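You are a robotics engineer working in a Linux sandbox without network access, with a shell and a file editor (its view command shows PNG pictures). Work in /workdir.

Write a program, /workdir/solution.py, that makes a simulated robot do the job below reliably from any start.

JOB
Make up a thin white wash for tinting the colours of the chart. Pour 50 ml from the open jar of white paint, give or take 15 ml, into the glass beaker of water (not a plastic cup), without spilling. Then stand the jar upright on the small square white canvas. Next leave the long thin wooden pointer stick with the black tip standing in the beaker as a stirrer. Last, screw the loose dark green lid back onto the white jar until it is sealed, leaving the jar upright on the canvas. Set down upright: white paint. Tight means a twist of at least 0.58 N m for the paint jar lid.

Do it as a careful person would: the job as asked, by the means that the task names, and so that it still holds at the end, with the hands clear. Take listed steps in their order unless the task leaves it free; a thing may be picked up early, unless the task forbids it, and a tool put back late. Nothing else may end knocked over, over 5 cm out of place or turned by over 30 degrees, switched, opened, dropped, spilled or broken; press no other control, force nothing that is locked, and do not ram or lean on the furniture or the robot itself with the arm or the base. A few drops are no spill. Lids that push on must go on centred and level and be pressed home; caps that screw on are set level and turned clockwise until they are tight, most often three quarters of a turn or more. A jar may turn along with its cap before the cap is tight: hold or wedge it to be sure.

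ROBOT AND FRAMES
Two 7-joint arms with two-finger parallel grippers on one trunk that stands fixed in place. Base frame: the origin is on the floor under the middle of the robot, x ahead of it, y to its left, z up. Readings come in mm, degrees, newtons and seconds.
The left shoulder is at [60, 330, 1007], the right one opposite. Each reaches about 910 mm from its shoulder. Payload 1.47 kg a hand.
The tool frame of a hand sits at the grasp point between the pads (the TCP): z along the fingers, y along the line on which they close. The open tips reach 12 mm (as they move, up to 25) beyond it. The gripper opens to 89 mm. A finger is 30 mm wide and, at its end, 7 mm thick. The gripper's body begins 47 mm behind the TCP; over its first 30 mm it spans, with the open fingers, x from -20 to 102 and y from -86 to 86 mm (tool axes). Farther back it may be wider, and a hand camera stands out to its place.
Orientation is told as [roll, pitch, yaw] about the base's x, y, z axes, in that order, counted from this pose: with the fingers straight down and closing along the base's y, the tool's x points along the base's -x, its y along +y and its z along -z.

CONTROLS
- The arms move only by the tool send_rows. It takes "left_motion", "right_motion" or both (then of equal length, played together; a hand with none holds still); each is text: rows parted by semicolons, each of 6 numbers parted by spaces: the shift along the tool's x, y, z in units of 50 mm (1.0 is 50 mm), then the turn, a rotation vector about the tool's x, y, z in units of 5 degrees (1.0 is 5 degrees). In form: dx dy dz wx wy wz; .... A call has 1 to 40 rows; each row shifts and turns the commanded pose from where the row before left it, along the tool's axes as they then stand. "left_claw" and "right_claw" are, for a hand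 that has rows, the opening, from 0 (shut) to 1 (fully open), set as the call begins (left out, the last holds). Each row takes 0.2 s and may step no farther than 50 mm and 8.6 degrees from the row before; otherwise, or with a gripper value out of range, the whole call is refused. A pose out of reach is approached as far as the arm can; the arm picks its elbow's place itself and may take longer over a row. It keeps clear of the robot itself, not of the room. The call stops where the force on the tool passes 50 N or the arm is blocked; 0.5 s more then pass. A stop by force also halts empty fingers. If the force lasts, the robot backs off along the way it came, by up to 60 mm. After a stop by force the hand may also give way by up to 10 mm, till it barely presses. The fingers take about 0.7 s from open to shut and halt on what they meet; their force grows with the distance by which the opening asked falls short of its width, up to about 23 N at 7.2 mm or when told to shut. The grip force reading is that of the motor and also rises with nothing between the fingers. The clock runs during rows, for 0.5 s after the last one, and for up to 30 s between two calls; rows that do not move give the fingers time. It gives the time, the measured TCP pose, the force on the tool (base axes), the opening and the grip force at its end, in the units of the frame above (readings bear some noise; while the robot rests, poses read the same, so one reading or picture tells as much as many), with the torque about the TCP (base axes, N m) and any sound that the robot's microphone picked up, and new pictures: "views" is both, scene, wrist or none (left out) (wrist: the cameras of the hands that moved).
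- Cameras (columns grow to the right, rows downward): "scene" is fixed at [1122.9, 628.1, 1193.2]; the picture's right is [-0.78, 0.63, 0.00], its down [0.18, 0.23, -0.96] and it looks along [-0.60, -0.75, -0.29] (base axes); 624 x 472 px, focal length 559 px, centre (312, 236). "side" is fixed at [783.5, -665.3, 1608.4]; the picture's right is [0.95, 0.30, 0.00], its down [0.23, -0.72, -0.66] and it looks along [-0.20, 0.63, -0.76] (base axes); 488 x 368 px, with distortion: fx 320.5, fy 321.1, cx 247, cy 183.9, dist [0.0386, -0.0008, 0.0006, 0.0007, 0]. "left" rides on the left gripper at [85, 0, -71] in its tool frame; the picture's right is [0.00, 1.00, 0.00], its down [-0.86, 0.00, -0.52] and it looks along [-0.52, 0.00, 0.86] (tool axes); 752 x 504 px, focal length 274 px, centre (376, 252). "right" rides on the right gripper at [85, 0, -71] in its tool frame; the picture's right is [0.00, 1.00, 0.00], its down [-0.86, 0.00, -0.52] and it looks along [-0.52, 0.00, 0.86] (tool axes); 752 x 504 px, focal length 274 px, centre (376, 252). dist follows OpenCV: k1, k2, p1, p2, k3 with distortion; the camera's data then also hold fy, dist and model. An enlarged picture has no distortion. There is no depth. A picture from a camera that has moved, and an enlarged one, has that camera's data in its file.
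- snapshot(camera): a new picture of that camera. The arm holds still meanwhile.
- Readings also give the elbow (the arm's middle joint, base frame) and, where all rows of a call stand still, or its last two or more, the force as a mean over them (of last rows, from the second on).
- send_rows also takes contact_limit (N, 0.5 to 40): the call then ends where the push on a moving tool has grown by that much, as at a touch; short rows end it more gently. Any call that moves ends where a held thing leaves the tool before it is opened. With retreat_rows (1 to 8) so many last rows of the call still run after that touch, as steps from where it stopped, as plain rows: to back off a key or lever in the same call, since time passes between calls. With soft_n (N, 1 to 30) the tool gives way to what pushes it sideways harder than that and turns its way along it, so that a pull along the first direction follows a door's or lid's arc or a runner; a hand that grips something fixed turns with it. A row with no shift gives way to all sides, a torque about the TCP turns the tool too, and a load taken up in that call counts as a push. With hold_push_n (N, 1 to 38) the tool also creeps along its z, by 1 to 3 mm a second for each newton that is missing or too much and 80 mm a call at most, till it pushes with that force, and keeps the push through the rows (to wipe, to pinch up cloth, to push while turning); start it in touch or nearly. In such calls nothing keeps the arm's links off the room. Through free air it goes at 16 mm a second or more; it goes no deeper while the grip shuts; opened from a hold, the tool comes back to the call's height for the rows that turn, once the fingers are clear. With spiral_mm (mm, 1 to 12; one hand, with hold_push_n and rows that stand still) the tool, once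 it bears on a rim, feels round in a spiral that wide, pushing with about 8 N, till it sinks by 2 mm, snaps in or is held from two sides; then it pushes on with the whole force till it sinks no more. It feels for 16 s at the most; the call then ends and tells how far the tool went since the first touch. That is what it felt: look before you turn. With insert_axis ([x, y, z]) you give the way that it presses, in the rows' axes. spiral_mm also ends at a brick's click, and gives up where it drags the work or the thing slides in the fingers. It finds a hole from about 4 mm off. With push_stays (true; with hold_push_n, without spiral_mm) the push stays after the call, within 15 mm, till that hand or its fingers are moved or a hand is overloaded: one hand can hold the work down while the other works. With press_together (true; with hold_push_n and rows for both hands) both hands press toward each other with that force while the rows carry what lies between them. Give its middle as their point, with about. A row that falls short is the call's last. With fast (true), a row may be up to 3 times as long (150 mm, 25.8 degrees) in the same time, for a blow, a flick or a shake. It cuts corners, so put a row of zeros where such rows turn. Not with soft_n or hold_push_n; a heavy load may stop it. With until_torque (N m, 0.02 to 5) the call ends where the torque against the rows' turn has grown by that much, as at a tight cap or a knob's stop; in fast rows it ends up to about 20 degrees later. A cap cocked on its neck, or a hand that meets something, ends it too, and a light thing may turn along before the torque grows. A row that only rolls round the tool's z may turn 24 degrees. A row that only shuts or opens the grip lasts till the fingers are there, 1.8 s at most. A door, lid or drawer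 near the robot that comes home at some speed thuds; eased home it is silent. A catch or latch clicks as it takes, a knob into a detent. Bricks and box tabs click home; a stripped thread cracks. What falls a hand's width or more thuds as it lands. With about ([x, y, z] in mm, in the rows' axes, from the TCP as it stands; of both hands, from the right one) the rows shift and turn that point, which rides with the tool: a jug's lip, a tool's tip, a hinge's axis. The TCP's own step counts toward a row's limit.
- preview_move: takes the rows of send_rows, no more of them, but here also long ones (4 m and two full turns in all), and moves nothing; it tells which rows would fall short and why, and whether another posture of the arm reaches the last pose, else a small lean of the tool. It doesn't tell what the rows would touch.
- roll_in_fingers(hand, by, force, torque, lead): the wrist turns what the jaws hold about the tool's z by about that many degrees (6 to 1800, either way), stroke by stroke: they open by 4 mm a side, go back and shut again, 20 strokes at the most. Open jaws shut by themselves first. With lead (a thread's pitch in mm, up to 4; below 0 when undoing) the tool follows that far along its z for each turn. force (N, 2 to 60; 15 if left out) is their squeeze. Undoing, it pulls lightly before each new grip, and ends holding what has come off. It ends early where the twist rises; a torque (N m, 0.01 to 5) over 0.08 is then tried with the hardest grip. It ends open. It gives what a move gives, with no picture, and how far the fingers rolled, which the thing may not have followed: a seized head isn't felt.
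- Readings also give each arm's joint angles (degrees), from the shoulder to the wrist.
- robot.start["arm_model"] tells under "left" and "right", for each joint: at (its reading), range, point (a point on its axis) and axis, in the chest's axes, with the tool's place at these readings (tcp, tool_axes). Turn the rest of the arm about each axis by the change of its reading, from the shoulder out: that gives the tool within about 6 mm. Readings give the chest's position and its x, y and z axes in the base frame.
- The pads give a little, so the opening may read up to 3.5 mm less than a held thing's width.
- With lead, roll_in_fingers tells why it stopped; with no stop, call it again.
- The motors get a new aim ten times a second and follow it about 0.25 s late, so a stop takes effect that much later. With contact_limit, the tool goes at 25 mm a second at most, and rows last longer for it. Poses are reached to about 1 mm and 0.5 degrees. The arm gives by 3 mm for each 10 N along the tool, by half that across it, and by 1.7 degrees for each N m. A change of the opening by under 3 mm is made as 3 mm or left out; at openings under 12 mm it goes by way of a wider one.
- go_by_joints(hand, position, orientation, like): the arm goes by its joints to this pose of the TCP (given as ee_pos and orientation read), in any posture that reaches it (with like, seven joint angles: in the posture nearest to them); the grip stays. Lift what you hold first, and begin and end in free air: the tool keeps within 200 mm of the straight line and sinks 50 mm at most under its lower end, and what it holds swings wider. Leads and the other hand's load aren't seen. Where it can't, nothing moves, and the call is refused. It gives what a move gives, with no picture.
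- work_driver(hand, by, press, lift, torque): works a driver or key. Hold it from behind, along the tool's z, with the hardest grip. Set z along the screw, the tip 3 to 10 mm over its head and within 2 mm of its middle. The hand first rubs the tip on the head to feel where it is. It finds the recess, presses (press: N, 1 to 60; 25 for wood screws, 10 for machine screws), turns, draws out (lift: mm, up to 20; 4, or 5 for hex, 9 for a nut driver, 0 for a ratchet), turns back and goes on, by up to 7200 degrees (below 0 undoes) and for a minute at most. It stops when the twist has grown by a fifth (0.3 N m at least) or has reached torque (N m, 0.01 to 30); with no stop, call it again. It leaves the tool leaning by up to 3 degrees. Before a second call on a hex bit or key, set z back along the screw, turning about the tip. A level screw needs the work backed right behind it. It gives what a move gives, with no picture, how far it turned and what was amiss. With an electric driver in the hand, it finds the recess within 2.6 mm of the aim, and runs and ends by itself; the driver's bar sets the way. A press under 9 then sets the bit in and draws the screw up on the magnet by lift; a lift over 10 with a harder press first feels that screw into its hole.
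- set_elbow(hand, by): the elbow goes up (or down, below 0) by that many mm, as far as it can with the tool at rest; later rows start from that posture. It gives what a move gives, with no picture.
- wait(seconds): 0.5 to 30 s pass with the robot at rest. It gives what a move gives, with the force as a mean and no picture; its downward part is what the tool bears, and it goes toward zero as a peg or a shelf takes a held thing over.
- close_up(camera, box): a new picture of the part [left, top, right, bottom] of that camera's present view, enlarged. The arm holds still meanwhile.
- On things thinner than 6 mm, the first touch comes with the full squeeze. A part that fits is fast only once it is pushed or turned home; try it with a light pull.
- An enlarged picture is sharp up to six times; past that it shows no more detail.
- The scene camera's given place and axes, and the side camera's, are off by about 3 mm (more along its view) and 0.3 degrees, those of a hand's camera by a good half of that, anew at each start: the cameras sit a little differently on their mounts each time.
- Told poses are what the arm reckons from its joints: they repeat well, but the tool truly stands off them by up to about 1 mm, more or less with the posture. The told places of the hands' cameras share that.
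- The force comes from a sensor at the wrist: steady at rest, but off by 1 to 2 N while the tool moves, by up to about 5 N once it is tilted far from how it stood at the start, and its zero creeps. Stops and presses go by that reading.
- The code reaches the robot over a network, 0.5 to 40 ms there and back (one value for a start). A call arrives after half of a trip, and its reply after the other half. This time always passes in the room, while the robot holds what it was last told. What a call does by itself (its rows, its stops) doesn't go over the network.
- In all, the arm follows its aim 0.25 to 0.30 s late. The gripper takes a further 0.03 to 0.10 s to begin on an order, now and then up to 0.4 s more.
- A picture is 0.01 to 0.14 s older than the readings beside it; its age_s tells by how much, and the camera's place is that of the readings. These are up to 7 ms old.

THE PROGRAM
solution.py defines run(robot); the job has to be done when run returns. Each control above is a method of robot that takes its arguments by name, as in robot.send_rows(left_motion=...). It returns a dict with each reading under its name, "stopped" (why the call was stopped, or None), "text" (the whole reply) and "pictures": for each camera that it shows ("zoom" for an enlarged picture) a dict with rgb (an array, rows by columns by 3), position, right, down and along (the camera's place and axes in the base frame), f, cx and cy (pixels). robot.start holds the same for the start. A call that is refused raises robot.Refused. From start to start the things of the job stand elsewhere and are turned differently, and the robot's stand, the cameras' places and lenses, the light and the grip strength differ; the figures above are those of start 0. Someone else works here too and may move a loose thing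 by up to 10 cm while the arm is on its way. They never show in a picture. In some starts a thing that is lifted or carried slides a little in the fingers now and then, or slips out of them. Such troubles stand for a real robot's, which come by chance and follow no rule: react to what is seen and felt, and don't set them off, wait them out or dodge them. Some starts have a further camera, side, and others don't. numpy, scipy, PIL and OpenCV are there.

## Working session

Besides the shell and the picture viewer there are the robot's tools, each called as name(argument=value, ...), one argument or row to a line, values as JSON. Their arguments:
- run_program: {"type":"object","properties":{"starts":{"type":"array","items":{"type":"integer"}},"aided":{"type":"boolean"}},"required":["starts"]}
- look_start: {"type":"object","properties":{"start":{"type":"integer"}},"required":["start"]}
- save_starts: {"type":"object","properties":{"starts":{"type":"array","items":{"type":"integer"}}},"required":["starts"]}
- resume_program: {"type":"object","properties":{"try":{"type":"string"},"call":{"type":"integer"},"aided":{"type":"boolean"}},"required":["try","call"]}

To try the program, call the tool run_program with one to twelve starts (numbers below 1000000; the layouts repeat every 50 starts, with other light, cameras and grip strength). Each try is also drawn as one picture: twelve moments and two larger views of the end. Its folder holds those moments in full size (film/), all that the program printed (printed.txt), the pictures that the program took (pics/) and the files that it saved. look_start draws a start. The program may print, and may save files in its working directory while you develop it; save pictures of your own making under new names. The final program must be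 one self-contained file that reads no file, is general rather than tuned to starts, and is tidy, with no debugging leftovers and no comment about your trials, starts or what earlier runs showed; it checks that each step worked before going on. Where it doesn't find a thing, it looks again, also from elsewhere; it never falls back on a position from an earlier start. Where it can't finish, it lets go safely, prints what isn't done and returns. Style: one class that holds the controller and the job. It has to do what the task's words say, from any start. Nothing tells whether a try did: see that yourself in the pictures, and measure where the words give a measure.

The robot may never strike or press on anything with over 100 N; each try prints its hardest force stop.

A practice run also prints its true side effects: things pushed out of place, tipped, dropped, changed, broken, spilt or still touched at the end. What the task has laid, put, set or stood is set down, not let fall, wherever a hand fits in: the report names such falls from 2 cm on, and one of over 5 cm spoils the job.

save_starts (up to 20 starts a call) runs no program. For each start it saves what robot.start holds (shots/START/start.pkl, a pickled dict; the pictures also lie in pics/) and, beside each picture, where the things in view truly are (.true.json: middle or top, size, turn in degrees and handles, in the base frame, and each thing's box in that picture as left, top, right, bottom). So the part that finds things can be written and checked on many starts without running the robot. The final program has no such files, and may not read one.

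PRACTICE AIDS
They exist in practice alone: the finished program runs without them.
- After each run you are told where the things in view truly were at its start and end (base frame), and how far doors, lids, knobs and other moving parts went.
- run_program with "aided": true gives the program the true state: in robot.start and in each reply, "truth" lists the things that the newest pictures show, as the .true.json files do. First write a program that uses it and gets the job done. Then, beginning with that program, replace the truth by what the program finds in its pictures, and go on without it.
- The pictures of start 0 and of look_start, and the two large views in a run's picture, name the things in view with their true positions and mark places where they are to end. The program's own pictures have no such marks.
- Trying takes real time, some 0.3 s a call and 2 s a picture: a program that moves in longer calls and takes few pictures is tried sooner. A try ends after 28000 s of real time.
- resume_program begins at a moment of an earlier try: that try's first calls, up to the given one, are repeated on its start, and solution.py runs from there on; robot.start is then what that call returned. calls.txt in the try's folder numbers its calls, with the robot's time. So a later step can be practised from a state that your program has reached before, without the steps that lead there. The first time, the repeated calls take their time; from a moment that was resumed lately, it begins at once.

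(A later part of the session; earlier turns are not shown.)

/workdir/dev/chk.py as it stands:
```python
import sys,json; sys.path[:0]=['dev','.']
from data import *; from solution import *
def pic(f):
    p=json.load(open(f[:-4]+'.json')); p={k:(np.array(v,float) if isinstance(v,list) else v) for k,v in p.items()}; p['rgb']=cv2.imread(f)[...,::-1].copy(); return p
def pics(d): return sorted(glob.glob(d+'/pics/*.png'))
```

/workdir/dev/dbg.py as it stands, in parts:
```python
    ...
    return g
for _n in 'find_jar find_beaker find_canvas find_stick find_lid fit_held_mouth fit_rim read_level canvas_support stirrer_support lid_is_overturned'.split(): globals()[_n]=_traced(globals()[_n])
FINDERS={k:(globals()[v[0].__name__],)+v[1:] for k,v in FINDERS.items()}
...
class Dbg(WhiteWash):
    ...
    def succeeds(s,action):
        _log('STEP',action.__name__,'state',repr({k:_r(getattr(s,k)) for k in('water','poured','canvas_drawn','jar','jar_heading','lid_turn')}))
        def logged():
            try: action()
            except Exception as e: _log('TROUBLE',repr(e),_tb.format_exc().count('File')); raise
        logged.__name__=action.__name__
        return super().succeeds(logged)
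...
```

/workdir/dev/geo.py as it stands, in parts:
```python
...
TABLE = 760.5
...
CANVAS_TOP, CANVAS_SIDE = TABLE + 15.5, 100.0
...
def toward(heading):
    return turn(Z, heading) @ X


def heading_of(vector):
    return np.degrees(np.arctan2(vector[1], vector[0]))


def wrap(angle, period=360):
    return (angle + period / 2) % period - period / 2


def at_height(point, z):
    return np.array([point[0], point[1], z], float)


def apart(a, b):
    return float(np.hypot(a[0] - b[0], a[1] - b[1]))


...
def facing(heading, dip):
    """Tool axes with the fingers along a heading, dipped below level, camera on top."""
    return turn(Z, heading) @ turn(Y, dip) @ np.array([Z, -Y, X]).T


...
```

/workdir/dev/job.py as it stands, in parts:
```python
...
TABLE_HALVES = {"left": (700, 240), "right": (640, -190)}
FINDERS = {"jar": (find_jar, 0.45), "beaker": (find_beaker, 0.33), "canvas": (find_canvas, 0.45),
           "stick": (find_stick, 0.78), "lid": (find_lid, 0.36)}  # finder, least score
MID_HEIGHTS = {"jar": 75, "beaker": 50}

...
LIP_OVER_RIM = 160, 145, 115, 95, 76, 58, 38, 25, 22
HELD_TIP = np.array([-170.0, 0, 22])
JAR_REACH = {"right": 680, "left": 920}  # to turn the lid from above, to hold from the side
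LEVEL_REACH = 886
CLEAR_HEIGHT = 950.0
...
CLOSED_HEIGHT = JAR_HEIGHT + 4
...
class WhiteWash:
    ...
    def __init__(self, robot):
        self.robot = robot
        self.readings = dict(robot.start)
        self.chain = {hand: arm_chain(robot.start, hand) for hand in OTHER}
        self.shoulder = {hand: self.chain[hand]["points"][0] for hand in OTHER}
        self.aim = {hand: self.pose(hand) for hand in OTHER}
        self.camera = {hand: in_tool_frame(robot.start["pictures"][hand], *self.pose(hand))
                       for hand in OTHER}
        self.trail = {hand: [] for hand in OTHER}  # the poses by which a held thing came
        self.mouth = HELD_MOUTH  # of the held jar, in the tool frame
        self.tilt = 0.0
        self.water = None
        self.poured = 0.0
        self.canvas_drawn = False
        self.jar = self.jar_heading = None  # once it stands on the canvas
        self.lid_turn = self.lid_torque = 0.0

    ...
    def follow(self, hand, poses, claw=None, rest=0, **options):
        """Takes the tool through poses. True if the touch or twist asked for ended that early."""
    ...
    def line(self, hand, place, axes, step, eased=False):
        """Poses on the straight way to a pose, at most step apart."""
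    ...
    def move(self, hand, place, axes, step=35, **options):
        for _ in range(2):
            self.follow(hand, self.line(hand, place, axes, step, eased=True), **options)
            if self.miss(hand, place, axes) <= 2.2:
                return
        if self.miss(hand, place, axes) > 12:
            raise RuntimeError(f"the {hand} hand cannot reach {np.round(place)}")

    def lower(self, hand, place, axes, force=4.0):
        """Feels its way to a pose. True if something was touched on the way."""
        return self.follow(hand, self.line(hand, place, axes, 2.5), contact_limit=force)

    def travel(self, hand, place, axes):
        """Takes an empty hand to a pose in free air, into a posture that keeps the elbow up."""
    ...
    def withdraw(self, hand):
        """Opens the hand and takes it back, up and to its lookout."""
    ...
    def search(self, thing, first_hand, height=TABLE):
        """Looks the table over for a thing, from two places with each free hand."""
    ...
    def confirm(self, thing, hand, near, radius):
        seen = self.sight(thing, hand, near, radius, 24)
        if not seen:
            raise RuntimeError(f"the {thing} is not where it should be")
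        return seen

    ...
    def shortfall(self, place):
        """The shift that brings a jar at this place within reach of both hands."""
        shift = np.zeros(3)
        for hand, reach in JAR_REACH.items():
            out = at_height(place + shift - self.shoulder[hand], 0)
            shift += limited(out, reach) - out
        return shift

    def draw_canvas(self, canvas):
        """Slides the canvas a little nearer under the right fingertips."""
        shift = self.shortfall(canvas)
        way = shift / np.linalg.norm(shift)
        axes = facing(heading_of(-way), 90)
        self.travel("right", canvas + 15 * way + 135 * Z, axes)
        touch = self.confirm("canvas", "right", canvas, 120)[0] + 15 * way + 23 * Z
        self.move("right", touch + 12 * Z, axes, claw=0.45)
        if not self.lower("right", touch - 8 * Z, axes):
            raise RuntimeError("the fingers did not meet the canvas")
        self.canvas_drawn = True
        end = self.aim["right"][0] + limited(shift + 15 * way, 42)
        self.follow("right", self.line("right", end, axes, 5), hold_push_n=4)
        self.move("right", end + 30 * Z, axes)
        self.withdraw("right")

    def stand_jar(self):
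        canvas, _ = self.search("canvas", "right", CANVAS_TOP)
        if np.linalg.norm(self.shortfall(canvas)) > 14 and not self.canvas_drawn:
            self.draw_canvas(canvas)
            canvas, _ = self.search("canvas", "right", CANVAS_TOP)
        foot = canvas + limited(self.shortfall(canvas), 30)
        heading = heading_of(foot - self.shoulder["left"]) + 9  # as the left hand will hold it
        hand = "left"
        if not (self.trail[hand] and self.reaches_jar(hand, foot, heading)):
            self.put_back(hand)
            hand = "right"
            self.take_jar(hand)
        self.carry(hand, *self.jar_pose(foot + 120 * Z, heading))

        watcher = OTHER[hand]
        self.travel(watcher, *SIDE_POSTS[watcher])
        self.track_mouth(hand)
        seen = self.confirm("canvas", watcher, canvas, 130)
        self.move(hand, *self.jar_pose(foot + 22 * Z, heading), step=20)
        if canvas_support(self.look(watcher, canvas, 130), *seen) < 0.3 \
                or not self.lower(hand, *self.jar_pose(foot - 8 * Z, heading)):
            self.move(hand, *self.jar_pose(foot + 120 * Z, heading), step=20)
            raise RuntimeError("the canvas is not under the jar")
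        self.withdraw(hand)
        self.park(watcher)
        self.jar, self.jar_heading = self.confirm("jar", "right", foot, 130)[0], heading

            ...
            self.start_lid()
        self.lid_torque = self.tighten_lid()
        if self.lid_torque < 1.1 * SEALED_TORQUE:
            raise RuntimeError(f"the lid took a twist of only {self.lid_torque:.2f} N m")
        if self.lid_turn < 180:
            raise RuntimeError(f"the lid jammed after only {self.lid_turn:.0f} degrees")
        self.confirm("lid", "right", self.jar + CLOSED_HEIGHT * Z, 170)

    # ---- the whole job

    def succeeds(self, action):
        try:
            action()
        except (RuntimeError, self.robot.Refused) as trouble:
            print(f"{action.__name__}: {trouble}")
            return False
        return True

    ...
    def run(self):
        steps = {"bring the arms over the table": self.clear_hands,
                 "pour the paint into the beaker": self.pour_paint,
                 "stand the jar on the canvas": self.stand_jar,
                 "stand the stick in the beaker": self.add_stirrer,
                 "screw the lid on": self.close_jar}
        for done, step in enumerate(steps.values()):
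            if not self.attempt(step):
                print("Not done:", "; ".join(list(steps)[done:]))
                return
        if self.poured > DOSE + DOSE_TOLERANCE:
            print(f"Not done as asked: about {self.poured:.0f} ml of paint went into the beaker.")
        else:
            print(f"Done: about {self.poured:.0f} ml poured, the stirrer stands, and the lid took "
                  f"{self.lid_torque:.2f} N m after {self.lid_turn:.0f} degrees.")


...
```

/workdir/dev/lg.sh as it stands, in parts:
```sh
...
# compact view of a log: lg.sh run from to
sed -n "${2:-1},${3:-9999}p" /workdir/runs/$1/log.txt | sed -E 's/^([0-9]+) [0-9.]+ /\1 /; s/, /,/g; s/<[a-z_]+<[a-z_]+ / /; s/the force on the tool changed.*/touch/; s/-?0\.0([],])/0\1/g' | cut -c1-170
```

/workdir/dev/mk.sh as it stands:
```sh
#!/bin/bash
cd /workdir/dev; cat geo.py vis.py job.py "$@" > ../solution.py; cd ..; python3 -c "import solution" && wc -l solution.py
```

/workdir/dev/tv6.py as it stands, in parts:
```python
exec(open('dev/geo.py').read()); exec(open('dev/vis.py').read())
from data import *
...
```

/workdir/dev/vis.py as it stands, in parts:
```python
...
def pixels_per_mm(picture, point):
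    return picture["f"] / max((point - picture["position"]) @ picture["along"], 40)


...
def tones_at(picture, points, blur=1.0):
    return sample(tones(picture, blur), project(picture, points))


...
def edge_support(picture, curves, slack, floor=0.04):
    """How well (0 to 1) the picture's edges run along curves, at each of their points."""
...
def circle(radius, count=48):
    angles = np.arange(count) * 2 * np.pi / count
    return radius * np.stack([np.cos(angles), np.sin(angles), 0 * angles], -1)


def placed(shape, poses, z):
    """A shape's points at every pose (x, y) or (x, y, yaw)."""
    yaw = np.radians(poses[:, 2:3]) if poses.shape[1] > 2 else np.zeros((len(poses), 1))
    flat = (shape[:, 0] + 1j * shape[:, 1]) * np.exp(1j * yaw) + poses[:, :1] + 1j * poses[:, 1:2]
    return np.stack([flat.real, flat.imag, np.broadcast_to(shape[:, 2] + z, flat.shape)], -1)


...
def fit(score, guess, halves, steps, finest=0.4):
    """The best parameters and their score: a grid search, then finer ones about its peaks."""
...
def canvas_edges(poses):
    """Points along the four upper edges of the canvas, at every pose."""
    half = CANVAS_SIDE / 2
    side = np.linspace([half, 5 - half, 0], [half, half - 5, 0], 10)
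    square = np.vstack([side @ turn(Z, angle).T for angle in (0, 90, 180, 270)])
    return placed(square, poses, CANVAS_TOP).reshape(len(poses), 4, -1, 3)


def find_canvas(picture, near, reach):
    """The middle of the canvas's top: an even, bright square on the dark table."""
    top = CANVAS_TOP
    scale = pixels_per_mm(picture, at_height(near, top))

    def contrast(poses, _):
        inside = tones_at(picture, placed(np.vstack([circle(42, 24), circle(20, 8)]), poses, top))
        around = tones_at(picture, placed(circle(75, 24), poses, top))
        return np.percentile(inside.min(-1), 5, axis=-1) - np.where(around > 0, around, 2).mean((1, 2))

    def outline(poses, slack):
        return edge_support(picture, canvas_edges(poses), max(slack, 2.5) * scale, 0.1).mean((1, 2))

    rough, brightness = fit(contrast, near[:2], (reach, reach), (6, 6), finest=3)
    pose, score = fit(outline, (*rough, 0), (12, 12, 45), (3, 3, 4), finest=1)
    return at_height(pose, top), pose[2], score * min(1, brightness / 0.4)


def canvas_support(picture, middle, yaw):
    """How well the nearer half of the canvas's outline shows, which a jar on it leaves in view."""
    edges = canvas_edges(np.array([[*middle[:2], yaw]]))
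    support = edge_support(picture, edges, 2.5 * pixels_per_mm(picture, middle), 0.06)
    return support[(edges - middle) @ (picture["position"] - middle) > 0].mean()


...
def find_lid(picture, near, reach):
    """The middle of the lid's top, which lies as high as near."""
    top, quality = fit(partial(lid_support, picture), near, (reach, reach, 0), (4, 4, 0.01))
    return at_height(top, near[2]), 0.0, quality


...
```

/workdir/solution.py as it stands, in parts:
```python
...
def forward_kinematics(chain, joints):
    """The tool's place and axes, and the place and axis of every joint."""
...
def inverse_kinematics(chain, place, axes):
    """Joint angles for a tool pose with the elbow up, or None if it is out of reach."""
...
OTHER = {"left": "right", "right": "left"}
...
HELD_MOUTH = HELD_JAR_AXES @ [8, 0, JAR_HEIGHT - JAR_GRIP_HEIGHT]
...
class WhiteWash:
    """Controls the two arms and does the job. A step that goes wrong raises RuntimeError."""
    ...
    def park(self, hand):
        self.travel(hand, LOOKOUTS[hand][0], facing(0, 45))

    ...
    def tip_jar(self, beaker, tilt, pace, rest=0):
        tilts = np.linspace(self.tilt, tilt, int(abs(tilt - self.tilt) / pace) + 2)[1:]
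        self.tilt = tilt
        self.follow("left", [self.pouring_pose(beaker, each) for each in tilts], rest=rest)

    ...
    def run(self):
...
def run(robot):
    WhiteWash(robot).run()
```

```bash
cd /workdir; python3 - <<'E'
def edit(p,pairs):
    s=open(p).read()
    for a,b in pairs:
        assert s.count(a)==1,(a,s.count(a)); s=s.replace(a,b)
    open(p,'w').write(s)
s=open('dev/vis.py').read()
old=s[s.index('def find_canvas('):s.index('def canvas_support(')]
edit('dev/vis.py',[(old,'''def fit_canvas(picture, near, reach):
    """The middle of the canvas's top from its outline alone, which a jar on it may partly hide."""
    scale = pixels_per_mm(picture, at_height(near, CANVAS_TOP))

    def outline(poses, slack):
        return edge_support(picture, canvas_edges(poses), max(slack, 2.5) * scale, 0.1).mean((1, 2))

    pose, score = fit(outline, (*near[:2], 0), (reach, reach, 45), (3, 3, 4), finest=1)
    return at_height(pose, CANVAS_TOP), pose[2], score


def find_canvas(picture, near, reach):
    """The middle of the bare canvas's top: an even, bright square on the dark table."""
    def contrast(poses, _):
        inside = tones_at(picture, placed(np.vstack([circle(42, 24), circle(20, 8)]), poses, CANVAS_TOP))
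        around = tones_at(picture, placed(circle(75, 24), poses, CANVAS_TOP))
        return np.percentile(inside.min(-1), 5, axis=-1) - np.where(around > 0, around, 2).mean((1, 2))

    rough, brightness = fit(contrast, near[:2], (reach, reach), (6, 6), finest=3)
    middle, yaw, score = fit_canvas(picture, rough, 12)
    return middle, yaw, score * min(1, brightness / 0.4)


''')])
s=open('dev/job.py').read()
old=s[s.index('    def draw_canvas('):s.index('        heading = heading_of(foot - self.shoulder["left"]) + 9')]
edit('dev/job.py',[(old,'''    def draw_canvas(self, canvas):
        """Slides the canvas under the right fingertips till both hands reach it."""
        shift, arm = self.shortfall(canvas), heading_of(canvas - self.shoulder["right"])
        way, axes = shift / np.linalg.norm(shift), facing(arm, 55)
        self.travel("right", canvas - 60 * toward(arm) + 150 * Z, axes)
        canvas, _ = self.confirm("canvas", "right", canvas, 120)
        touch = canvas + 15 * way - axes @ FINGERTIP_CORNER
        self.move("right", touch + 12 * Z, axes, claw=0.45)
        if not self.lower("right", touch - 8 * Z, axes):
            raise RuntimeError("the fingers did not meet the canvas")
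        if self.canvas_home is None:
            self.canvas_home = canvas
        end = self.aim["right"][0] + shift + 12 * way
        self.follow("right", self.line("right", end, axes, 5),
                    hold_push_n=4, insert_axis=(axes.T @ -Z).tolist())
        self.move("right", end + 30 * Z, axes)
        self.withdraw("right")

    def stand_jar(self):
        for _ in range(3):
            canvas, _ = self.search("canvas", "right", CANVAS_TOP)
            foot = canvas + self.shortfall(canvas)
            if apart(foot, canvas) <= 14:
                break
            self.draw_canvas(canvas)
        else:
            raise RuntimeError("the canvas does not come within reach")
'''),
('''        self.canvas_drawn = False
''','''        self.canvas_home = None  # where it lay, once it has been drawn nearer
'''),
('''HELD_TIP = np.array([-170.0, 0, 22])
''','''HELD_TIP = np.array([-170.0, 0, 22])
FINGERTIP_CORNER = np.array([-15.0, 0, 24])
'''),
('''FINDERS = {"jar": (find_jar, 0.45), "beaker": (find_beaker, 0.33), "canvas": (find_canvas, 0.45),
           "stick": (find_stick, 0.78), "lid": (find_lid, 0.36)}  # finder, least score
''','''FINDERS = {"jar": (find_jar, 0.45), "beaker": (find_beaker, 0.33),  # finder, least score
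           "canvas": (find_canvas, 0.45), "canvas under the jar": (fit_canvas, 0.25),
           "stick": (find_stick, 0.78), "lid": (find_lid, 0.36)}
'''),
('''    # ---- the whole job
''','''    # ---- tidying up

    def push_canvas(self, canvas):
        """Pushes the canvas home by its edge, or by a corner that nests between the fingertips."""
        heading = heading_of(self.canvas_home - canvas)
        way, axes = toward(heading), facing(heading, 30)
        start = at_height(canvas - 88 * way, TABLE + 27)
        end = at_height(self.canvas_home - 70 * way, TABLE + 27)
        self.travel("right", start - 50 * way + 150 * Z, axes)
        self.move("right", start + 22 * Z, axes, claw=0.8)
        if self.lower("right", start, axes) or self.lower("right", end, axes, force=15):
            raise RuntimeError("something is in the way of the canvas")
        self.move("right", end - 25 * axes[:, 2], axes)
        self.withdraw("right")

    def return_canvas(self):
        for _ in range(3):
            lid, _ = self.search("lid", "right", CANVAS_TOP + CLOSED_HEIGHT)
            canvas, _ = self.confirm("canvas under the jar", "right", at_height(lid, CANVAS_TOP), 130)
            if self.canvas_home is None or apart(canvas, self.canvas_home) < 36:
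                return
            self.push_canvas(canvas)
        raise RuntimeError("the canvas does not go back to its place")

    # ---- the whole job
'''),
('''                 "screw the lid on": self.close_jar}
''','''                 "screw the lid on": self.close_jar,
                 "leave the canvas, with the jar on it, in its place": self.return_canvas}
''')])
edit('dev/dbg.py',[("'canvas_drawn'","'canvas_home'"),("'find_jar find_beaker","'fit_canvas find_jar find_beaker")])
E
bash dev/mk.sh; cat > /tmp/t.py <<'E'
import sys; sys.path[:0]=['dev','.']
from chk import *
T={20:(677,-256,54,673,-256),21:(658,-199,151,659,-201),22:(704,-314,-101,705,-316),23:(651,-162,-84,664,-167),24:(721,-310,117,729,-322),25:(660,-352,132,663,-353),26:(658,-270,-151,662,-274),27:(715,-325,26,713,-327),28:(725,-311,-85,728,-320),
30:(692,-285,-150,692,-286),31:(619,-330,158,620,-328),32:(735,-304,-146,733,-301),33:(674,-266,-60,676,-269),34:(680,-359,175,675,-356),35:(682,-345,39,678,-346),37:(704,-315,73,703,-318),39:(661,-354,-147,661,-356)}
for s,t in T.items():
    d=f"runs/{'012' if s<30 else '015'}_start{s}"; p=pic(pics(d)[-1])
    lid=find_lid(p,np.array([t[3],t[4],CANVAS_TOP+CLOSED_HEIGHT]),70)
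    c,yaw,q=fit_canvas(p,lid[0],24)
    false=max(fit_canvas(p,lid[0]+o,24)[2] for o in ([0,-70,0],[0,70,0],[70,0,0]))
    print(s,c[:2]-t[:2],round(wrap(yaw-t[2],90)),round(q,2),'false',round(false,2),'lid',lid[0][:2]-t[3:],round(lid[2],2))
E
python3 /tmp/t.py; cat dev/p3.py | head -30; cat dev/p1.py
```

```text
1140 solution.py
20 [-4.   2.8] 0 0.47 false 0.14 lid [-3.8  1.2] 0.88
21 [-2.8  0.8] 0 0.5 false 0.19 lid [-3.   1.2] 0.84
22 [ 0.2 -0.5] 0 0.49 false 0.2 lid [-0.8 -0.8] 0.92
23 [-1.2 -0.8] 0 0.49 false 0.17 lid [-1.5 -1.8] 0.82
24 [ 0.  -0.5] 0 0.48 false 0.18 lid [ 0.2 -2. ] 0.85
25 [0.8 0. ] 0 0.45 false 0.18 lid [ 2.2 -0.5] 0.87
26 [ 1.  -0.8] 0 0.49 false 0.2 lid [ 0.8 -1.2] 0.94
27 [-2.  1.] 0 0.49 false 0.17 lid [-2.2  0.8] 0.91
28 [-0.5 -0.8] 0 0.5 false 0.16 lid [-1.2 -0.8] 0.88
30 [0.  1.2] 0 0.52 false 0.16 lid [-0.8  0. ] 0.86
31 [2. 2.] 0 0.47 false 0.15 lid [1.8 2.2] 0.87
32 [1.  0.8] 0 0.47 false 0.14 lid [0.  0.8] 0.78
33 [0.8 0.2] 1 0.53 false 0.16 lid [ 0.2 -0.5] 0.88
34 [-2.  -1.5] -1 0.44 false 0.21 lid [-2.2 -1.5] 0.91
35 [-2.8 -1.2] 0 0.47 false 0.13 lid [-4.  -0.2] 0.79
37 [0.  0.5] 0 0.47 false 0.19 lid [-0.5  0.5] 0.85
39 [ 0.  -1.2] 0 0.49 false 0.17 lid [ 0.  -1.5] 0.92
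def plan(w):
    fired=set()
    def once(name,cond,after=False):
        f=getattr(w,name)
        def g(*a,**k):
            r=f(*a,**k)
            if name not in fired and cond(): fired.add(name); raise RuntimeError('test fault in '+name)
            return r
        setattr(w,name,g)
    once('view_beaker',lambda:w.poured>14)
    once('lower',lambda:w.jar is not None and 4<w.width('left')<10 and w.aim['left'][0][2]>900)
    once('hold_jar',lambda:True)
    w.run()
def plan(w):
    w.jar=np.array([697.8,-319.2,776.0]); w.jar_heading=-36.54
    w.succeeds(w.close_jar)
```

```bash
cd /workdir; sed -i 's/(fit_canvas, 0.25)/(fit_canvas, 0.3)/' dev/job.py; bash dev/mk.sh; python3 dev/lv2.py 015; cp v/a.png v/lv015.png; bash dev/mk.sh dbg.py
```

```text
1140 solution.py
30 water 41.0 [1, 1, 1, 1, 1, 1, 8, 14, 25, 38, 50, 50]
31 water 41.0 [1, 1, 7, 9, 16, 28, 43, 45]
32 water 40.75 [2, 2, 2, 1, 8, 10, 16, 26, 36, 47, 47]
33 water 40.0 [0, 0, 0, 0, 0, 8, 14, 25, 37, 47, 48]
34 water 40.25 [1, 1, 1, 1, 7, 9, 18, 27, 42, 50, 54]
35 water 40.0 [0, 0, 0, 0, 0, 8, 12, 20, 33, 44, 45]
36 water 42.0 [0, 0, 0, 0, 3, 8, 19, 34, 43, 44]
37 water 40.25 [1, 1, 1, 1, 7, 14, 26, 40, 49, 54]
38 water 41.0 [2, 2, 2, 2, 2, 2, 6, 9, 19, 31, 42, 50, 54]
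39 water 40.0 [1, 1, 1, 13, 19, 29, 42, 53, 58]
1210 solution.py
```

run_program(
  starts=[36,38,63],
)

```text
start 36: the program ran to its end; ended at 329 s after 229 calls; force stops 0; side effects: none; picture: runs/016_start36/film.png
truly, at the start (base frame, mm): white paint jar middle [720.0, -50.0, 824.0], turned -90.0 degrees; brush water pot middle [849.0, 326.0, 809.0], turned 80.0 degrees; mini canvas middle [814.0, -325.0, 768.0], turned -8.0 degrees; pointer stick middle [656.0, 94.0, 765.0], turned 8.0 degrees; masking tape strip middle [536.0, 25.0, 761.0], turned -90.0 degrees; masking tape strip middle [561.0, 25.0, 761.0], turned -90.0 degrees; masking tape strip middle [586.0, 25.0, 761.0], turned -90.0 degrees
truly, at the end (base frame, mm): white paint jar middle [802.0, -326.0, 839.0], turned -131.0 degrees; brush water pot middle [849.0, 326.0, 809.0], turned 80.0 degrees; mini canvas middle [803.0, -326.0, 768.0], turned -11.0 degrees; pointer stick middle [889.0, 313.0, 881.0], turned 162.0 degrees; pencil middle [570.0, -380.0, 764.0], turned -84.0 degrees; eraser middle [615.0, -370.0, 766.0], turned -102.0 degrees; taped chart of green mixes middle [634.0, 191.0, 761.0], turned -90.0 degrees; paint jar lid middle [802.0, -326.0, 894.0], turned 43.0 degrees; masking tape strip middle [536.0, 25.0, 761.0], turned -90.0 degrees; masking tape strip middle [561.0, 25.0, 761.0], turned -90.0 degrees; masking tape strip middle [586.0, 25.0, 761.0], turned -90.0 degrees; masking tape strip middle [611.0, 25.0, 761.0], turned -90.0 degrees; masking tape strip middle [636.0, 25.0, 761.0], turned -90.0 degrees; long tape strip middle [704.0, 80.0, 761.0], turned -90.0 degrees; masking tape strip middle [662.0, 25.0, 761.0], turned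 -90.0 degrees; masking tape strip middle [687.0, 25.0, 761.0], turned -90.0 degrees
truly, parts that move: lemon tube lid turns from 0 (shut) to 150 (open) degrees: -0 at the start, -0 to -0 on the way, -0 at the end; ochre tube lid turns from 0 (shut) to 150 (open) degrees: -0 at the start, -0 to -0 on the way, -0 at the end; magenta tube lid turns from 0 (shut) to 150 (open) degrees: 0 at the start, 0 to 0 on the way, 0 at the end; paint scale tare button slides from 0 (shut) to 2 (open) mm: -0 at the start, -0 to -0 on the way, -0 at the end
Done: about 49 ml poured, the stirrer stands, and the lid took 0.77 N m after 266 degrees.

start 38: the program ran to its end; ended at 333 s after 219 calls; force stops 0; side effects: none; picture: runs/016_start38/film.png
truly, at the start (base frame, mm): white paint jar middle [670.0, 0.0, 824.0], turned -90.0 degrees; brush water pot middle [774.0, 440.0, 809.0], turned 21.0 degrees; mini canvas middle [784.0, -242.0, 768.0], turned -51.0 degrees; pointer stick middle [606.0, 144.0, 765.0], turned 8.0 degrees; masking tape strip middle [486.0, 75.0, 761.0], turned -90.0 degrees; paint jar lid middle [540.0, -100.0, 771.0], turned -90.0 degrees; masking tape strip middle [511.0, 75.0, 761.0], turned -90.0 degrees; masking tape strip middle [536.0, 75.0, 761.0], turned -90.0 degrees; masking tape strip middle [561.0, 75.0, 761.0], turned -90.0 degrees; taped chart of green mixes middle [584.0, 241.0, 761.0], turned -90.0 degrees; masking tape strip middle [586.0, 75.0, 761.0], turned -90.0 degrees; masking tape strip middle [612.0, 75.0, 761.0], turned -90.0 degrees; pencil middle [520.0, -330.0, 764.0], turned -84.0 degrees
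truly, at the end (base frame, mm): white paint jar middle [761.0, -247.0, 839.0], turned -125.0 degrees; brush water pot middle [774.0, 440.0, 809.0], turned 21.0 degrees; mini canvas middle [763.0, -246.0, 768.0], turned -49.0 degrees; pointer stick middle [816.0, 457.0, 880.0], turned -158.0 degrees; pencil middle [520.0, -330.0, 764.0], turned -84.0 degrees; eraser middle [565.0, -320.0, 766.0], turned -102.0 degrees; taped chart of green mixes middle [584.0, 241.0, 761.0], turned -90.0 degrees; masking tape strip middle [486.0, 75.0, 761.0], turned -90.0 degrees; masking tape strip middle [511.0, 75.0, 761.0], turned -90.0 degrees; paint jar lid middle [761.0, -247.0, 894.0], turned 43.0 degrees; masking tape strip middle [536.0, 75.0, 761.0], turned -90.0 degrees; masking tape strip middle [561.0, 75.0, 761.0], turned -90.0 degrees; masking tape strip middle [586.0, 75.0, 761.0], turned -90.0 degrees; long tape strip middle [654.0, 130.0, 761.0], turned -90.0 degrees; masking tape strip middle [612.0, 75.0, 761.0], turned -90.0 degrees; masking tape strip middle [637.0, 75.0, 761.0], turned -90.0 degrees
truly, parts that move: lemon tube lid turns from 0 (shut) to 150 (open) degrees: -0 at the start, -0 to -0 on the way, -0 at the end; ochre tube lid turns from 0 (shut) to 150 (open) degrees: -0 at the start, -0 to -0 on the way, -0 at the end; magenta tube lid turns from 0 (shut) to 150 (open) degrees: 0 at the start, 0 to 0 on the way, 0 at the end; paint scale tare button slides from 0 (shut) to 2 (open) mm: -0 at the start, -0 to -0 on the way, -0 at the end; pouring medium pump slides from 0 (shut) to 13 (open) mm: -0 at the start, -0 to -0 on the way, -0 at the end
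Done: about 53 ml poured, the stirrer stands, and the lid took 0.76 N m after 263 degrees.

start 63: the program ran to its end; ended at 330 s after 223 calls; force stops 0; side effects: none; picture: runs/016_start63/film.png
truly, at the start (base frame, mm): white paint jar middle [670.0, -100.0, 824.0], turned -90.0 degrees; brush water pot middle [772.0, 138.0, 809.0], turned -146.0 degrees; mini canvas middle [741.0, -391.0, 768.0], turned -87.0 degrees; pointer stick middle [606.0, 44.0, 765.0], turned 8.0 degrees; paint jar lid middle [540.0, -200.0, 771.0], turned -90.0 degrees; masking tape strip middle [486.0, -25.0, 761.0], turned -90.0 degrees; masking tape strip middle [511.0, -25.0, 761.0], turned -90.0 degrees; masking tape strip middle [536.0, -25.0, 761.0], turned -90.0 degrees; masking tape strip middle [561.0, -25.0, 761.0], turned -90.0 degrees
truly, at the end (base frame, mm): white paint jar middle [718.0, -372.0, 839.0], turned -134.0 degrees; brush water pot middle [772.0, 138.0, 809.0], turned -146.0 degrees; mini canvas middle [721.0, -373.0, 768.0], turned -91.0 degrees; pointer stick middle [809.0, 117.0, 880.0], turned 153.0 degrees; paint jar lid middle [718.0, -372.0, 894.0], turned 38.0 degrees; pencil middle [520.0, -430.0, 764.0], turned -84.0 degrees; eraser middle [565.0, -420.0, 766.0], turned -102.0 degrees; taped chart of green mixes middle [584.0, 141.0, 761.0], turned -90.0 degrees; masking tape strip middle [486.0, -25.0, 761.0], turned -90.0 degrees; masking tape strip middle [511.0, -25.0, 761.0], turned -90.0 degrees; masking tape strip middle [536.0, -25.0, 761.0], turned -90.0 degrees; long tape strip middle [654.0, 30.0, 761.0], turned -90.0 degrees; masking tape strip middle [561.0, -25.0, 761.0], turned -90.0 degrees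; masking tape strip middle [586.0, -25.0, 761.0], turned -90.0 degrees; masking tape strip middle [612.0, -25.0, 761.0], turned -90.0 degrees; taped chart of red mixes middle [758.0, 142.0, 761.0], turned -90.0 degrees
truly, parts that move: ochre tube lid turns from 0 (shut) to 150 (open) degrees: -0 at the start, -0 to -0 on the way, -0 at the end; magenta tube lid turns from 0 (shut) to 150 (open) degrees: 0 at the start, 0 to 0 on the way, 0 at the end; lemon tube lid turns from 0 (shut) to 150 (open) degrees: -0 at the start, -0 to -0 on the way, -0 at the end; paint scale tare button slides from 0 (shut) to 2 (open) mm: -0 at the start, -0 to -0 on the way, -0 at the end
Done: about 49 ml poured, the stirrer stands, and the lid took 0.87 N m after 261 degrees.
```

```bash
cd /workdir; for s in 36 63; do echo == $s; grep -E "draw_canvas|push_canvas|SEE find_canvas.*, 70\)" runs/016_start$s/log.txt | grep -v -E "release|withdraw|park" | sed -E 's/^([0-9]+) [0-9.]+ /\1 /; s/, /,/g; s/<[a-z_]+<[a-z_]+ / /; s/-?0\.0([],])/0\1/g; s/\] \[[-0-9.,]+\] w.*/]/' | cut -c1-130; done; tail -4 runs/016_start63/log.txt | cut -c1-140
```

```text
== 36
75   SEE find_canvas ('#75',[812.5,-323.5,776.0],70) -> ([812.5,-323.5,776.0],-8.0,0.76) 0.2s
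76 travel R [752.7,-323.9,925.3] h1/d55 j [0,26,0,104,0,15,0] F [-0.2,-1.9,0.2]
78 move R [797.1,-321.3,815.8] h1/d55 j [1,45,0,92,0,7,0] F [0.2,-2.0,0.2]
79 lower R [797.4,-320.6,804.3] h1/d55 j [1,47,0,92,0,6,0] F [-0.4,-2.0,1.2]
80 draw_canvas<stand_jar R [697.3,-303.1,803.6] h0/d55 j [6,33,-3,119,1,-7,2] F [2.0,-2.2,3.5]
81 move R [695.7,-302.9,830.4] h0/d55 j [6,29,-4,120,1,-3,2] F [0.3,-1.9,0.1]
82 move R [695.9,-302.9,835.6] h0/d55 j [6,28,-4,120,1,-3,2] F [-0.2,-1.9,-0.1]
88   SEE find_canvas ('#88',[722.5,-305.5,776.0],70) -> ([724.0,-305.5,776.0],-6.0,0.77) 0.1s
216 travel R [587.8,-279.4,938.0] h-11/d30 j [20,11,3,146,46,-42,-19] F [0.8,-2.7,0.6]
217 move R [636.6,-289.1,809.7] h-11/d30 j [16,40,-1,134,28,-54,-3] F [0.3,-2.5,0.7]
218 lower R [637.0,-289.2,788.0] h-11/d30 j [16,44,-1,132,27,-56,-2] F [0.5,-2.8,0.8]
219 lower R [735.1,-307.7,789.9] h-11/d29 j [14,51,-4,112,26,-44,-5] F [-3.0,-2.1,7.0]
220 lower R [745.0,-309.9,790.3] h-11/d29 j [14,52,-5,110,26,-42,-5] F [-2.8,-1.8,7.8]
221 move R [722.9,-306.5,794.6] h-11/d31 j [14,49,-4,115,26,-43,-5] F [0.5,-2.4,0.6]
222 move R [723.7,-305.6,800.5] h-11/d30 j [15,48,-4,115,27,-43,-6] F [0.5,-2.6,0.5]
== 63
72   SEE find_canvas ('#72',[737.5,-391.0,776.0],70) -> ([737.5,-390.2,776.0],4.0,0.79) 0.1s
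73 travel R [677.8,-385.7,925.6] h-5/d55 j [-4,14,-1,122,2,9,-1] F [-0.3,-0.4,0]
75 move R [727.7,-380.3,816.9] h-5/d55 j [-3,35,-1,111,2,-1,0] F [-0.3,-0.4,0.1]
76 lower R [727.7,-380.4,803.8] h-5/d55 j [-3,37,-1,111,2,-3,0] F [-0.6,-0.3,1.2]
77 draw_canvas<stand_jar R [673.1,-322.2,803.2] h-5/d55 j [12,30,-10,124,6,-9,4] F [0.8,-1.3,3.3]
78 move R [671.8,-321.8,830.9] h-5/d55 j [14,26,-12,125,6,-5,4] F [-0.3,-0.3,0.1]
79 move R [673.1,-320.7,834.4] h-5/d55 j [14,26,-12,125,5,-4,4] F [-0.5,-0.2,-0.2]
85   SEE find_canvas ('#85',[689.5,-340.8,776.0],70) -> ([689.5,-340.8,776.0],2.0,0.79) 0.1s
212 travel R [592.9,-241.8,937.3] h-45/d30 j [36,36,0,102,106,-63,-49] F [0.4,-0.8,0.2]
213 move R [628.3,-278.4,809.3] h-45/d30 j [34,53,-3,99,96,-56,-33] F [0.2,-1.0,0.2]
214 lower R [627.9,-278.2,787.9] h-45/d30 j [34,56,-4,98,95,-55,-31] F [0.2,-0.9,0.4]
215 lower R [688.2,-339.6,787.8] h-45/d30 j [26,60,-6,88,93,-49,-38] F [-1.3,0.5,3.1]
216 move R [674.8,-326.1,799.4] h-45/d30 j [28,57,-5,91,93,-51,-37] F [0.2,-0.8,0.3]
221 329.2   SEE find_lid ('#221', [640.0, -190.0, 906.5], 200) -> ([713.0, -371.5, 906.5], 0.0, 0.91) 0.4s
222 329.2   SEE find_lid ('#222', [713.0, -371.5, 906.5], 70) -> ([713.0, -371.5, 906.5], 0.0, 0.89) 0.2s
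223 329.2   SEE fit_canvas ('#223', [713.0, -371.5, 776.0], 24) -> ([717.5, -373.0, 776.0], -1.0, 0.5) 0.2s
223 329.2 END real 1691.67 turn 260.97
```

View /workdir/runs/016_start38/film.png

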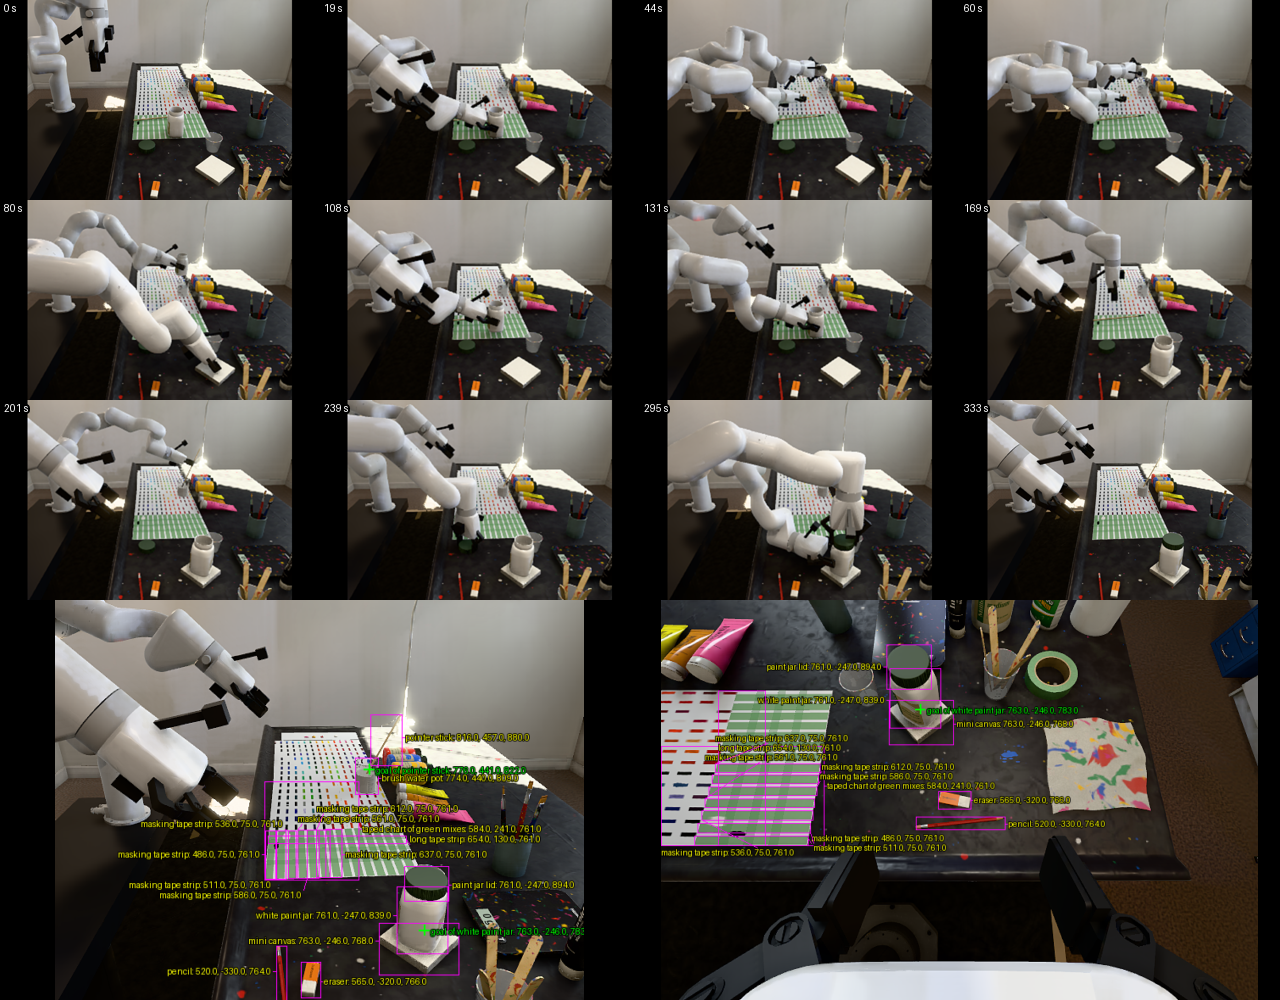

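```bash
cd /workdir; for s in 36 38 63; do echo == $s; grep -E "push_canvas" runs/016_start$s/log.txt | grep -E "lower" | sed -E 's/, /,/g; s/<[a-z_]+<[a-z_]+ / /' | cut -c1-150; done; ls runs/016_start36/film runs/016_start63/film | tr '\n' ' '
```

```text
== 36
218 311.1 lower R [637.0,-289.2,788.0] h-11/d30 j [16,44,-1,132,27,-56,-2] F [0.5,-2.8,0.8] [0.24,0.11,0.36] w 70.8
219 319.6 lower R [735.1,-307.7,789.9] h-11/d29 j [14,51,-4,112,26,-44,-5] F [-3.0,-2.1,7.0] [0.19,0.0,0.35] w 71.7
220 320.9 lower R [745.0,-309.9,790.3] h-11/d29 j [14,52,-5,110,26,-42,-5] F [-2.8,-1.8,7.8] [0.26,0.06,0.35] w 72.0
== 38
210 318.1 lower R [643.7,-261.7,788.3] h7/d30 j [5,44,1,133,-1,-57,-1] F [-0.5,0.5,-0.1] [-0.05,-0.07,-0.06] w 70.7
211 324.7 lower R [715.4,-251.8,788.8] h7/d30 j [5,49,2,118,-1,-47,-1] F [-2.2,0.6,3.0] [-0.07,-0.08,-0.08] w 71.4
== 63
214 313.0 lower R [627.9,-278.2,787.9] h-45/d30 j [34,56,-4,98,95,-55,-31] F [0.2,-0.9,0.4] [0.1,0.05,0.06] w 70.9
215 320.8 lower R [688.2,-339.6,787.8] h-45/d30 j [26,60,-6,88,93,-49,-38] F [-1.3,0.5,3.1] [0.09,0.06,0.05] w 71.6
runs/016_start36/film: 00_0s.png 01_19s.png 02_42s.png 03_57s.png 04_74s.png 05_99s.png 06_122s.png 07_154s.png 08_188s.png 09_228s.png 10_283s.png 11_329s.png  runs/016_start63/film: 00_0s.png 01_21s.png 02_43s.png 03_58s.png 04_80s.png 05_107s.png 06_126s.png 07_166s.png 08_196s.png 09_234s.png 10_295s.png 11_330s.png 
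```

```bash
cd /workdir; bash dev/mk.sh; nproc; cat > dev/dry.py <<'E'
import sys,pickle,time,collections,io,contextlib; sys.path[:0]=['.','dev']
import solution as S
from solution import *
class R:
    start=pickle.load(open('shots/0/start.pkl','rb'))
    class Refused(Exception): pass
def track(ch,j,place,axes):
    lo,hi=ch['limits'][:,0]+2,ch['limits'][:,1]-2; lo[3]=26
    for it in range(40):
        tcp,tool,pts,h=forward_kinematics(ch,j)
        e=np.r_[(place-tcp)/200,Rotation.from_matrix(axes@tool.T).as_rotvec()]
        if np.linalg.norm(e)<0.004: return j,pts,0
        J=np.vstack([np.cross(h,tcp-pts).T/200,h.T]); W=np.ones(7); W[2]=.4 if it<15 else 1; J=J*W
        d=W*(J.T@np.linalg.solve(J@J.T+.002*np.eye(6),e)); d*=min(1,.25/abs(d).max()); j=np.clip(j+np.degrees(d),lo,hi)
    return j,pts,np.linalg.norm(e)*200
class Dry(WhiteWash):
    def __init__(s,W):
        super().__init__(R); s.W=W; s.j={h:s.chain[h]['zero'] for h in OTHER}; s.notes=set(); s.stirred=0
    def who(s):
        f=sys._getframe(2); n=[]
        while f:
            if f.f_code.co_name in WhiteWash.__dict__ and f.f_code.co_name not in('move','follow','carry','lower','run','attempt','succeeds'): n.append(f.f_code.co_name)
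            f=f.f_back
        return n
    def pose(s,h): return s.aim[h] if hasattr(s,'aim') else super().pose(h)
    def width(s,h): return 70
    def follow(s,h,poses,claw=None,rest=0,**o):
        who=s.who()
        for p,a in poses[::-1][::2][::-1]:
            s.j[h],pts,err=track(s.chain[h],s.j[h],p,a)
            if err>3: s.notes.add(('short',h,*who[:2]))
            if pts[4][2]<TABLE+72: s.notes.add(('low wrist',h,*who[:2]))
            s.aim[h]=(p,a)
        if who[0]=='draw_canvas' and 'hold_push_n' in o: s.W['canvas']=(s.W['canvas'][0]+at_height(poses[-1][0]-poses[0][0],0)*.95,0)
        if 'contact_limit' in o: return who[0] in('draw_canvas','stand_jar','start_lid')
        return 'until_torque' in o
    def travel(s,h,p,a):
        p=np.array(p,float); j=inverse_kinematics(s.chain[h],p,a)
        if j is None: s.notes.add(('no ik',h,*s.who()[:2]))
        else: s.j[h]=j
        s.aim[h]=(p,a)
    def release(s,h):
        who=s.who()
        if 'offer_jar' in who or (who[:2]==['withdraw','stand_jar']):
            p,a=s.aim[h]; s.W['jar']=(at_height(p+a@HELD_MOUTH,TABLE if 'offer_jar' in who else CANVAS_TOP),heading_of(a[:,2]))
        s.trail[h]=[]
    def search(s,t,h,height=TABLE): s.park(h); return s.W[t]
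    def confirm(s,t,*a): return s.W[t.split()[0]]
    def sight(s,*a): return None
    def look(s,*a): return None
    def load(s,h): return 2.1*bool(s.trail[h])
    def grasp(s,*a): pass
    def track_mouth(s,h): pass
    def view_beaker(s,b): pass
    def dose(s,b,w): s.tip_jar(b,88,5); s.tip_jar(b,0,5); s.poured=50
    def stirrer_stands(s,b): s.stirred+=1; return s.stirred>1
    def tighten_lid(s): s.W['lid']=(s.jar,0); super().tighten_lid(); s.lid_turn=260; return .8
    def push_canvas(s,c): super().push_canvas(c); s.W['canvas']=(s.canvas_home,0)
S.fit=lambda score,guess,*a,**k:(guess,1); S.canvas_support=lambda *a:1
def one(seed):
    r=np.random.default_rng(seed); j=np.array([r.choice([620,670,720]),r.choice([0,-50,-100]),TABLE])
    u=lambda a,b:r.choice([a,b,r.uniform(a,b)])
    W={'jar':(j,0),'beaker':(j+[u(40,140),u(215,455),0],0),'canvas':(j+[u(-65,130),u(-360,-105),15.5],0),'stick':(j+[-64,144,4],8),'lid':(j+[-130,-100,21],0)}
    d=[W[k][0][:2].round().tolist() for k in('jar','beaker','canvas')]; w=Dry(W); out=io.StringIO()
    with contextlib.redirect_stdout(out): w.run()
    if not out.getvalue().startswith('Done'): w.notes.add((out.getvalue().split('\n')[0],))
    return d,w.notes
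if __name__=='__main__':
    from multiprocessing import Pool
    res=Pool(4).map(one,range(int(sys.argv[1]))); by=collections.defaultdict(list)
    for d,ns in res:
        for n in ns: by[n].append(d)
    print(sum(not n for _,n in res),'clean of',len(res))
    for n,ds in by.items(): print(n,len(ds),ds[:3])
E
time OMP_NUM_THREADS=1 python3 dev/dry.py 200
```

```text
1140 solution.py
2multiprocessing.pool.RemoteTraceback: 
"""
Traceback (most recent call last):
  File "/workdir/dev/dry.py", line 65, in one
    with contextlib.redirect_stdout(out): w.run()
                                          ~~~~~^^
  File "/workdir/solution.py", line 1129, in run
    if not self.attempt(step):
           ~~~~~~~~~~~~^^^^^^
  File "/workdir/solution.py", line 1115, in attempt
    if self.succeeds(step):
       ~~~~~~~~~~~~~^^^^^^
  File "/workdir/solution.py", line 1102, in succeeds
    action()
    ~~~~~~^^
  File "/workdir/solution.py", line 1066, in close_jar
    self.start_lid()
    ~~~~~~~~~~~~~~^^
  File "/workdir/solution.py", line 994, in start_lid
    self.take_lid()
    ~~~~~~~~~~~~~^^
  File "/workdir/solution.py", line 972, in take_lid
    hand, overturned = self.lift_lid()
                       ~~~~~~~~~~~~~^^
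  File "/workdir/solution.py", line 932, in lift_lid
    overturned = lid_is_overturned(self.look(hand, lid, 70), lid)
  File "/workdir/solution.py", line 375, in lid_is_overturned
    return edge_support(picture, edge[None], 0.8 * pixels_per_mm(picture, top)).mean() > 0.22
                                                   ~~~~~~~~~~~~~^^^^^^^^^^^^^^
  File "/workdir/solution.py", line 128, in pixels_per_mm
    return picture["f"] / max((point - picture["position"]) @ picture["along"], 40)
           ~~~~~~~^^^^^
TypeError: 'NoneType' object is not subscriptable
"""

The above exception was the direct cause of the following exception:

Traceback (most recent call last):
  File "/workdir/dev/dry.py", line 70, in <module>
    res=Pool(4).map(one,range(int(sys.argv[1]))); by=collections.defaultdict(list)
TypeError: 'NoneType' object is not subscriptable

real	0m4.892s
user	0m8.623s
sys	0m0.127s
```

```bash
cd /workdir; sed -i 's/S.canvas_support=lambda \*a:1/S.canvas_support=lambda *a:1; S.lid_is_overturned=lambda *a:False/; s/Pool(4)/Pool(2)/' dev/dry.py; time OMP_NUM_THREADS=1 python3 dev/dry.py 400 2>&1 | tail -30 | sed 's/\.0//g'
```

```text
189 clean of 400
('short', 'right', 'withdraw', 'tighten_lid') 59 [[[720, -50], [760, 165], [850, -255]], [[670, -100], [710, 355], [745, -241]], [[720, -100], [860, 355], [850, -205]]]
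('short', 'left', 'add_stirrer', '__init__') 77 [[[720, 0], [860, 237], [772, -312]], [[720, -100], [860, 355], [655, -205]], [[720, -50], [860, 219], [655, -409]]]
('short', 'left', 'withdraw', 'add_stirrer') 114 [[[670, -100], [710, 355], [745, -241]], [[670, 0], [710, 215], [800, -360]], [[620, -100], [660, 321], [555, -205]]]
('short', 'right', 'twist', 'tighten_lid') 13 [[[620, -100], [660, 321], [555, -205]], [[620, 0], [660, 215], [555, -135]], [[620, 0], [760, 219], [555, -105]]]
('no ik', 'left', 'hold_jar', 'tighten_lid') 3 [[[620, 0], [760, 219], [555, -105]], [[620, 0], [660, 443], [555, -105]], [[620, 0], [760, 373], [555, -105]]]
('short', 'left', 'hold_jar', 'tighten_lid') 3 [[[620, 0], [760, 219], [555, -105]], [[620, 0], [660, 443], [555, -105]], [[620, 0], [760, 373], [555, -105]]]
('low wrist', 'left', 'withdraw', 'tighten_lid') 3 [[[620, 0], [760, 219], [555, -105]], [[620, 0], [660, 443], [555, -105]], [[620, 0], [760, 373], [555, -105]]]
('short', 'left', 'withdraw', 'tighten_lid') 3 [[[620, 0], [760, 219], [555, -105]], [[620, 0], [660, 443], [555, -105]], [[620, 0], [760, 373], [555, -105]]]
('low wrist', 'left', 'hold_jar', 'tighten_lid') 3 [[[620, 0], [760, 219], [555, -105]], [[620, 0], [660, 443], [555, -105]], [[620, 0], [760, 373], [555, -105]]]
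real	2m14.429s
user	4m18.579s
sys	0m0.199s
```

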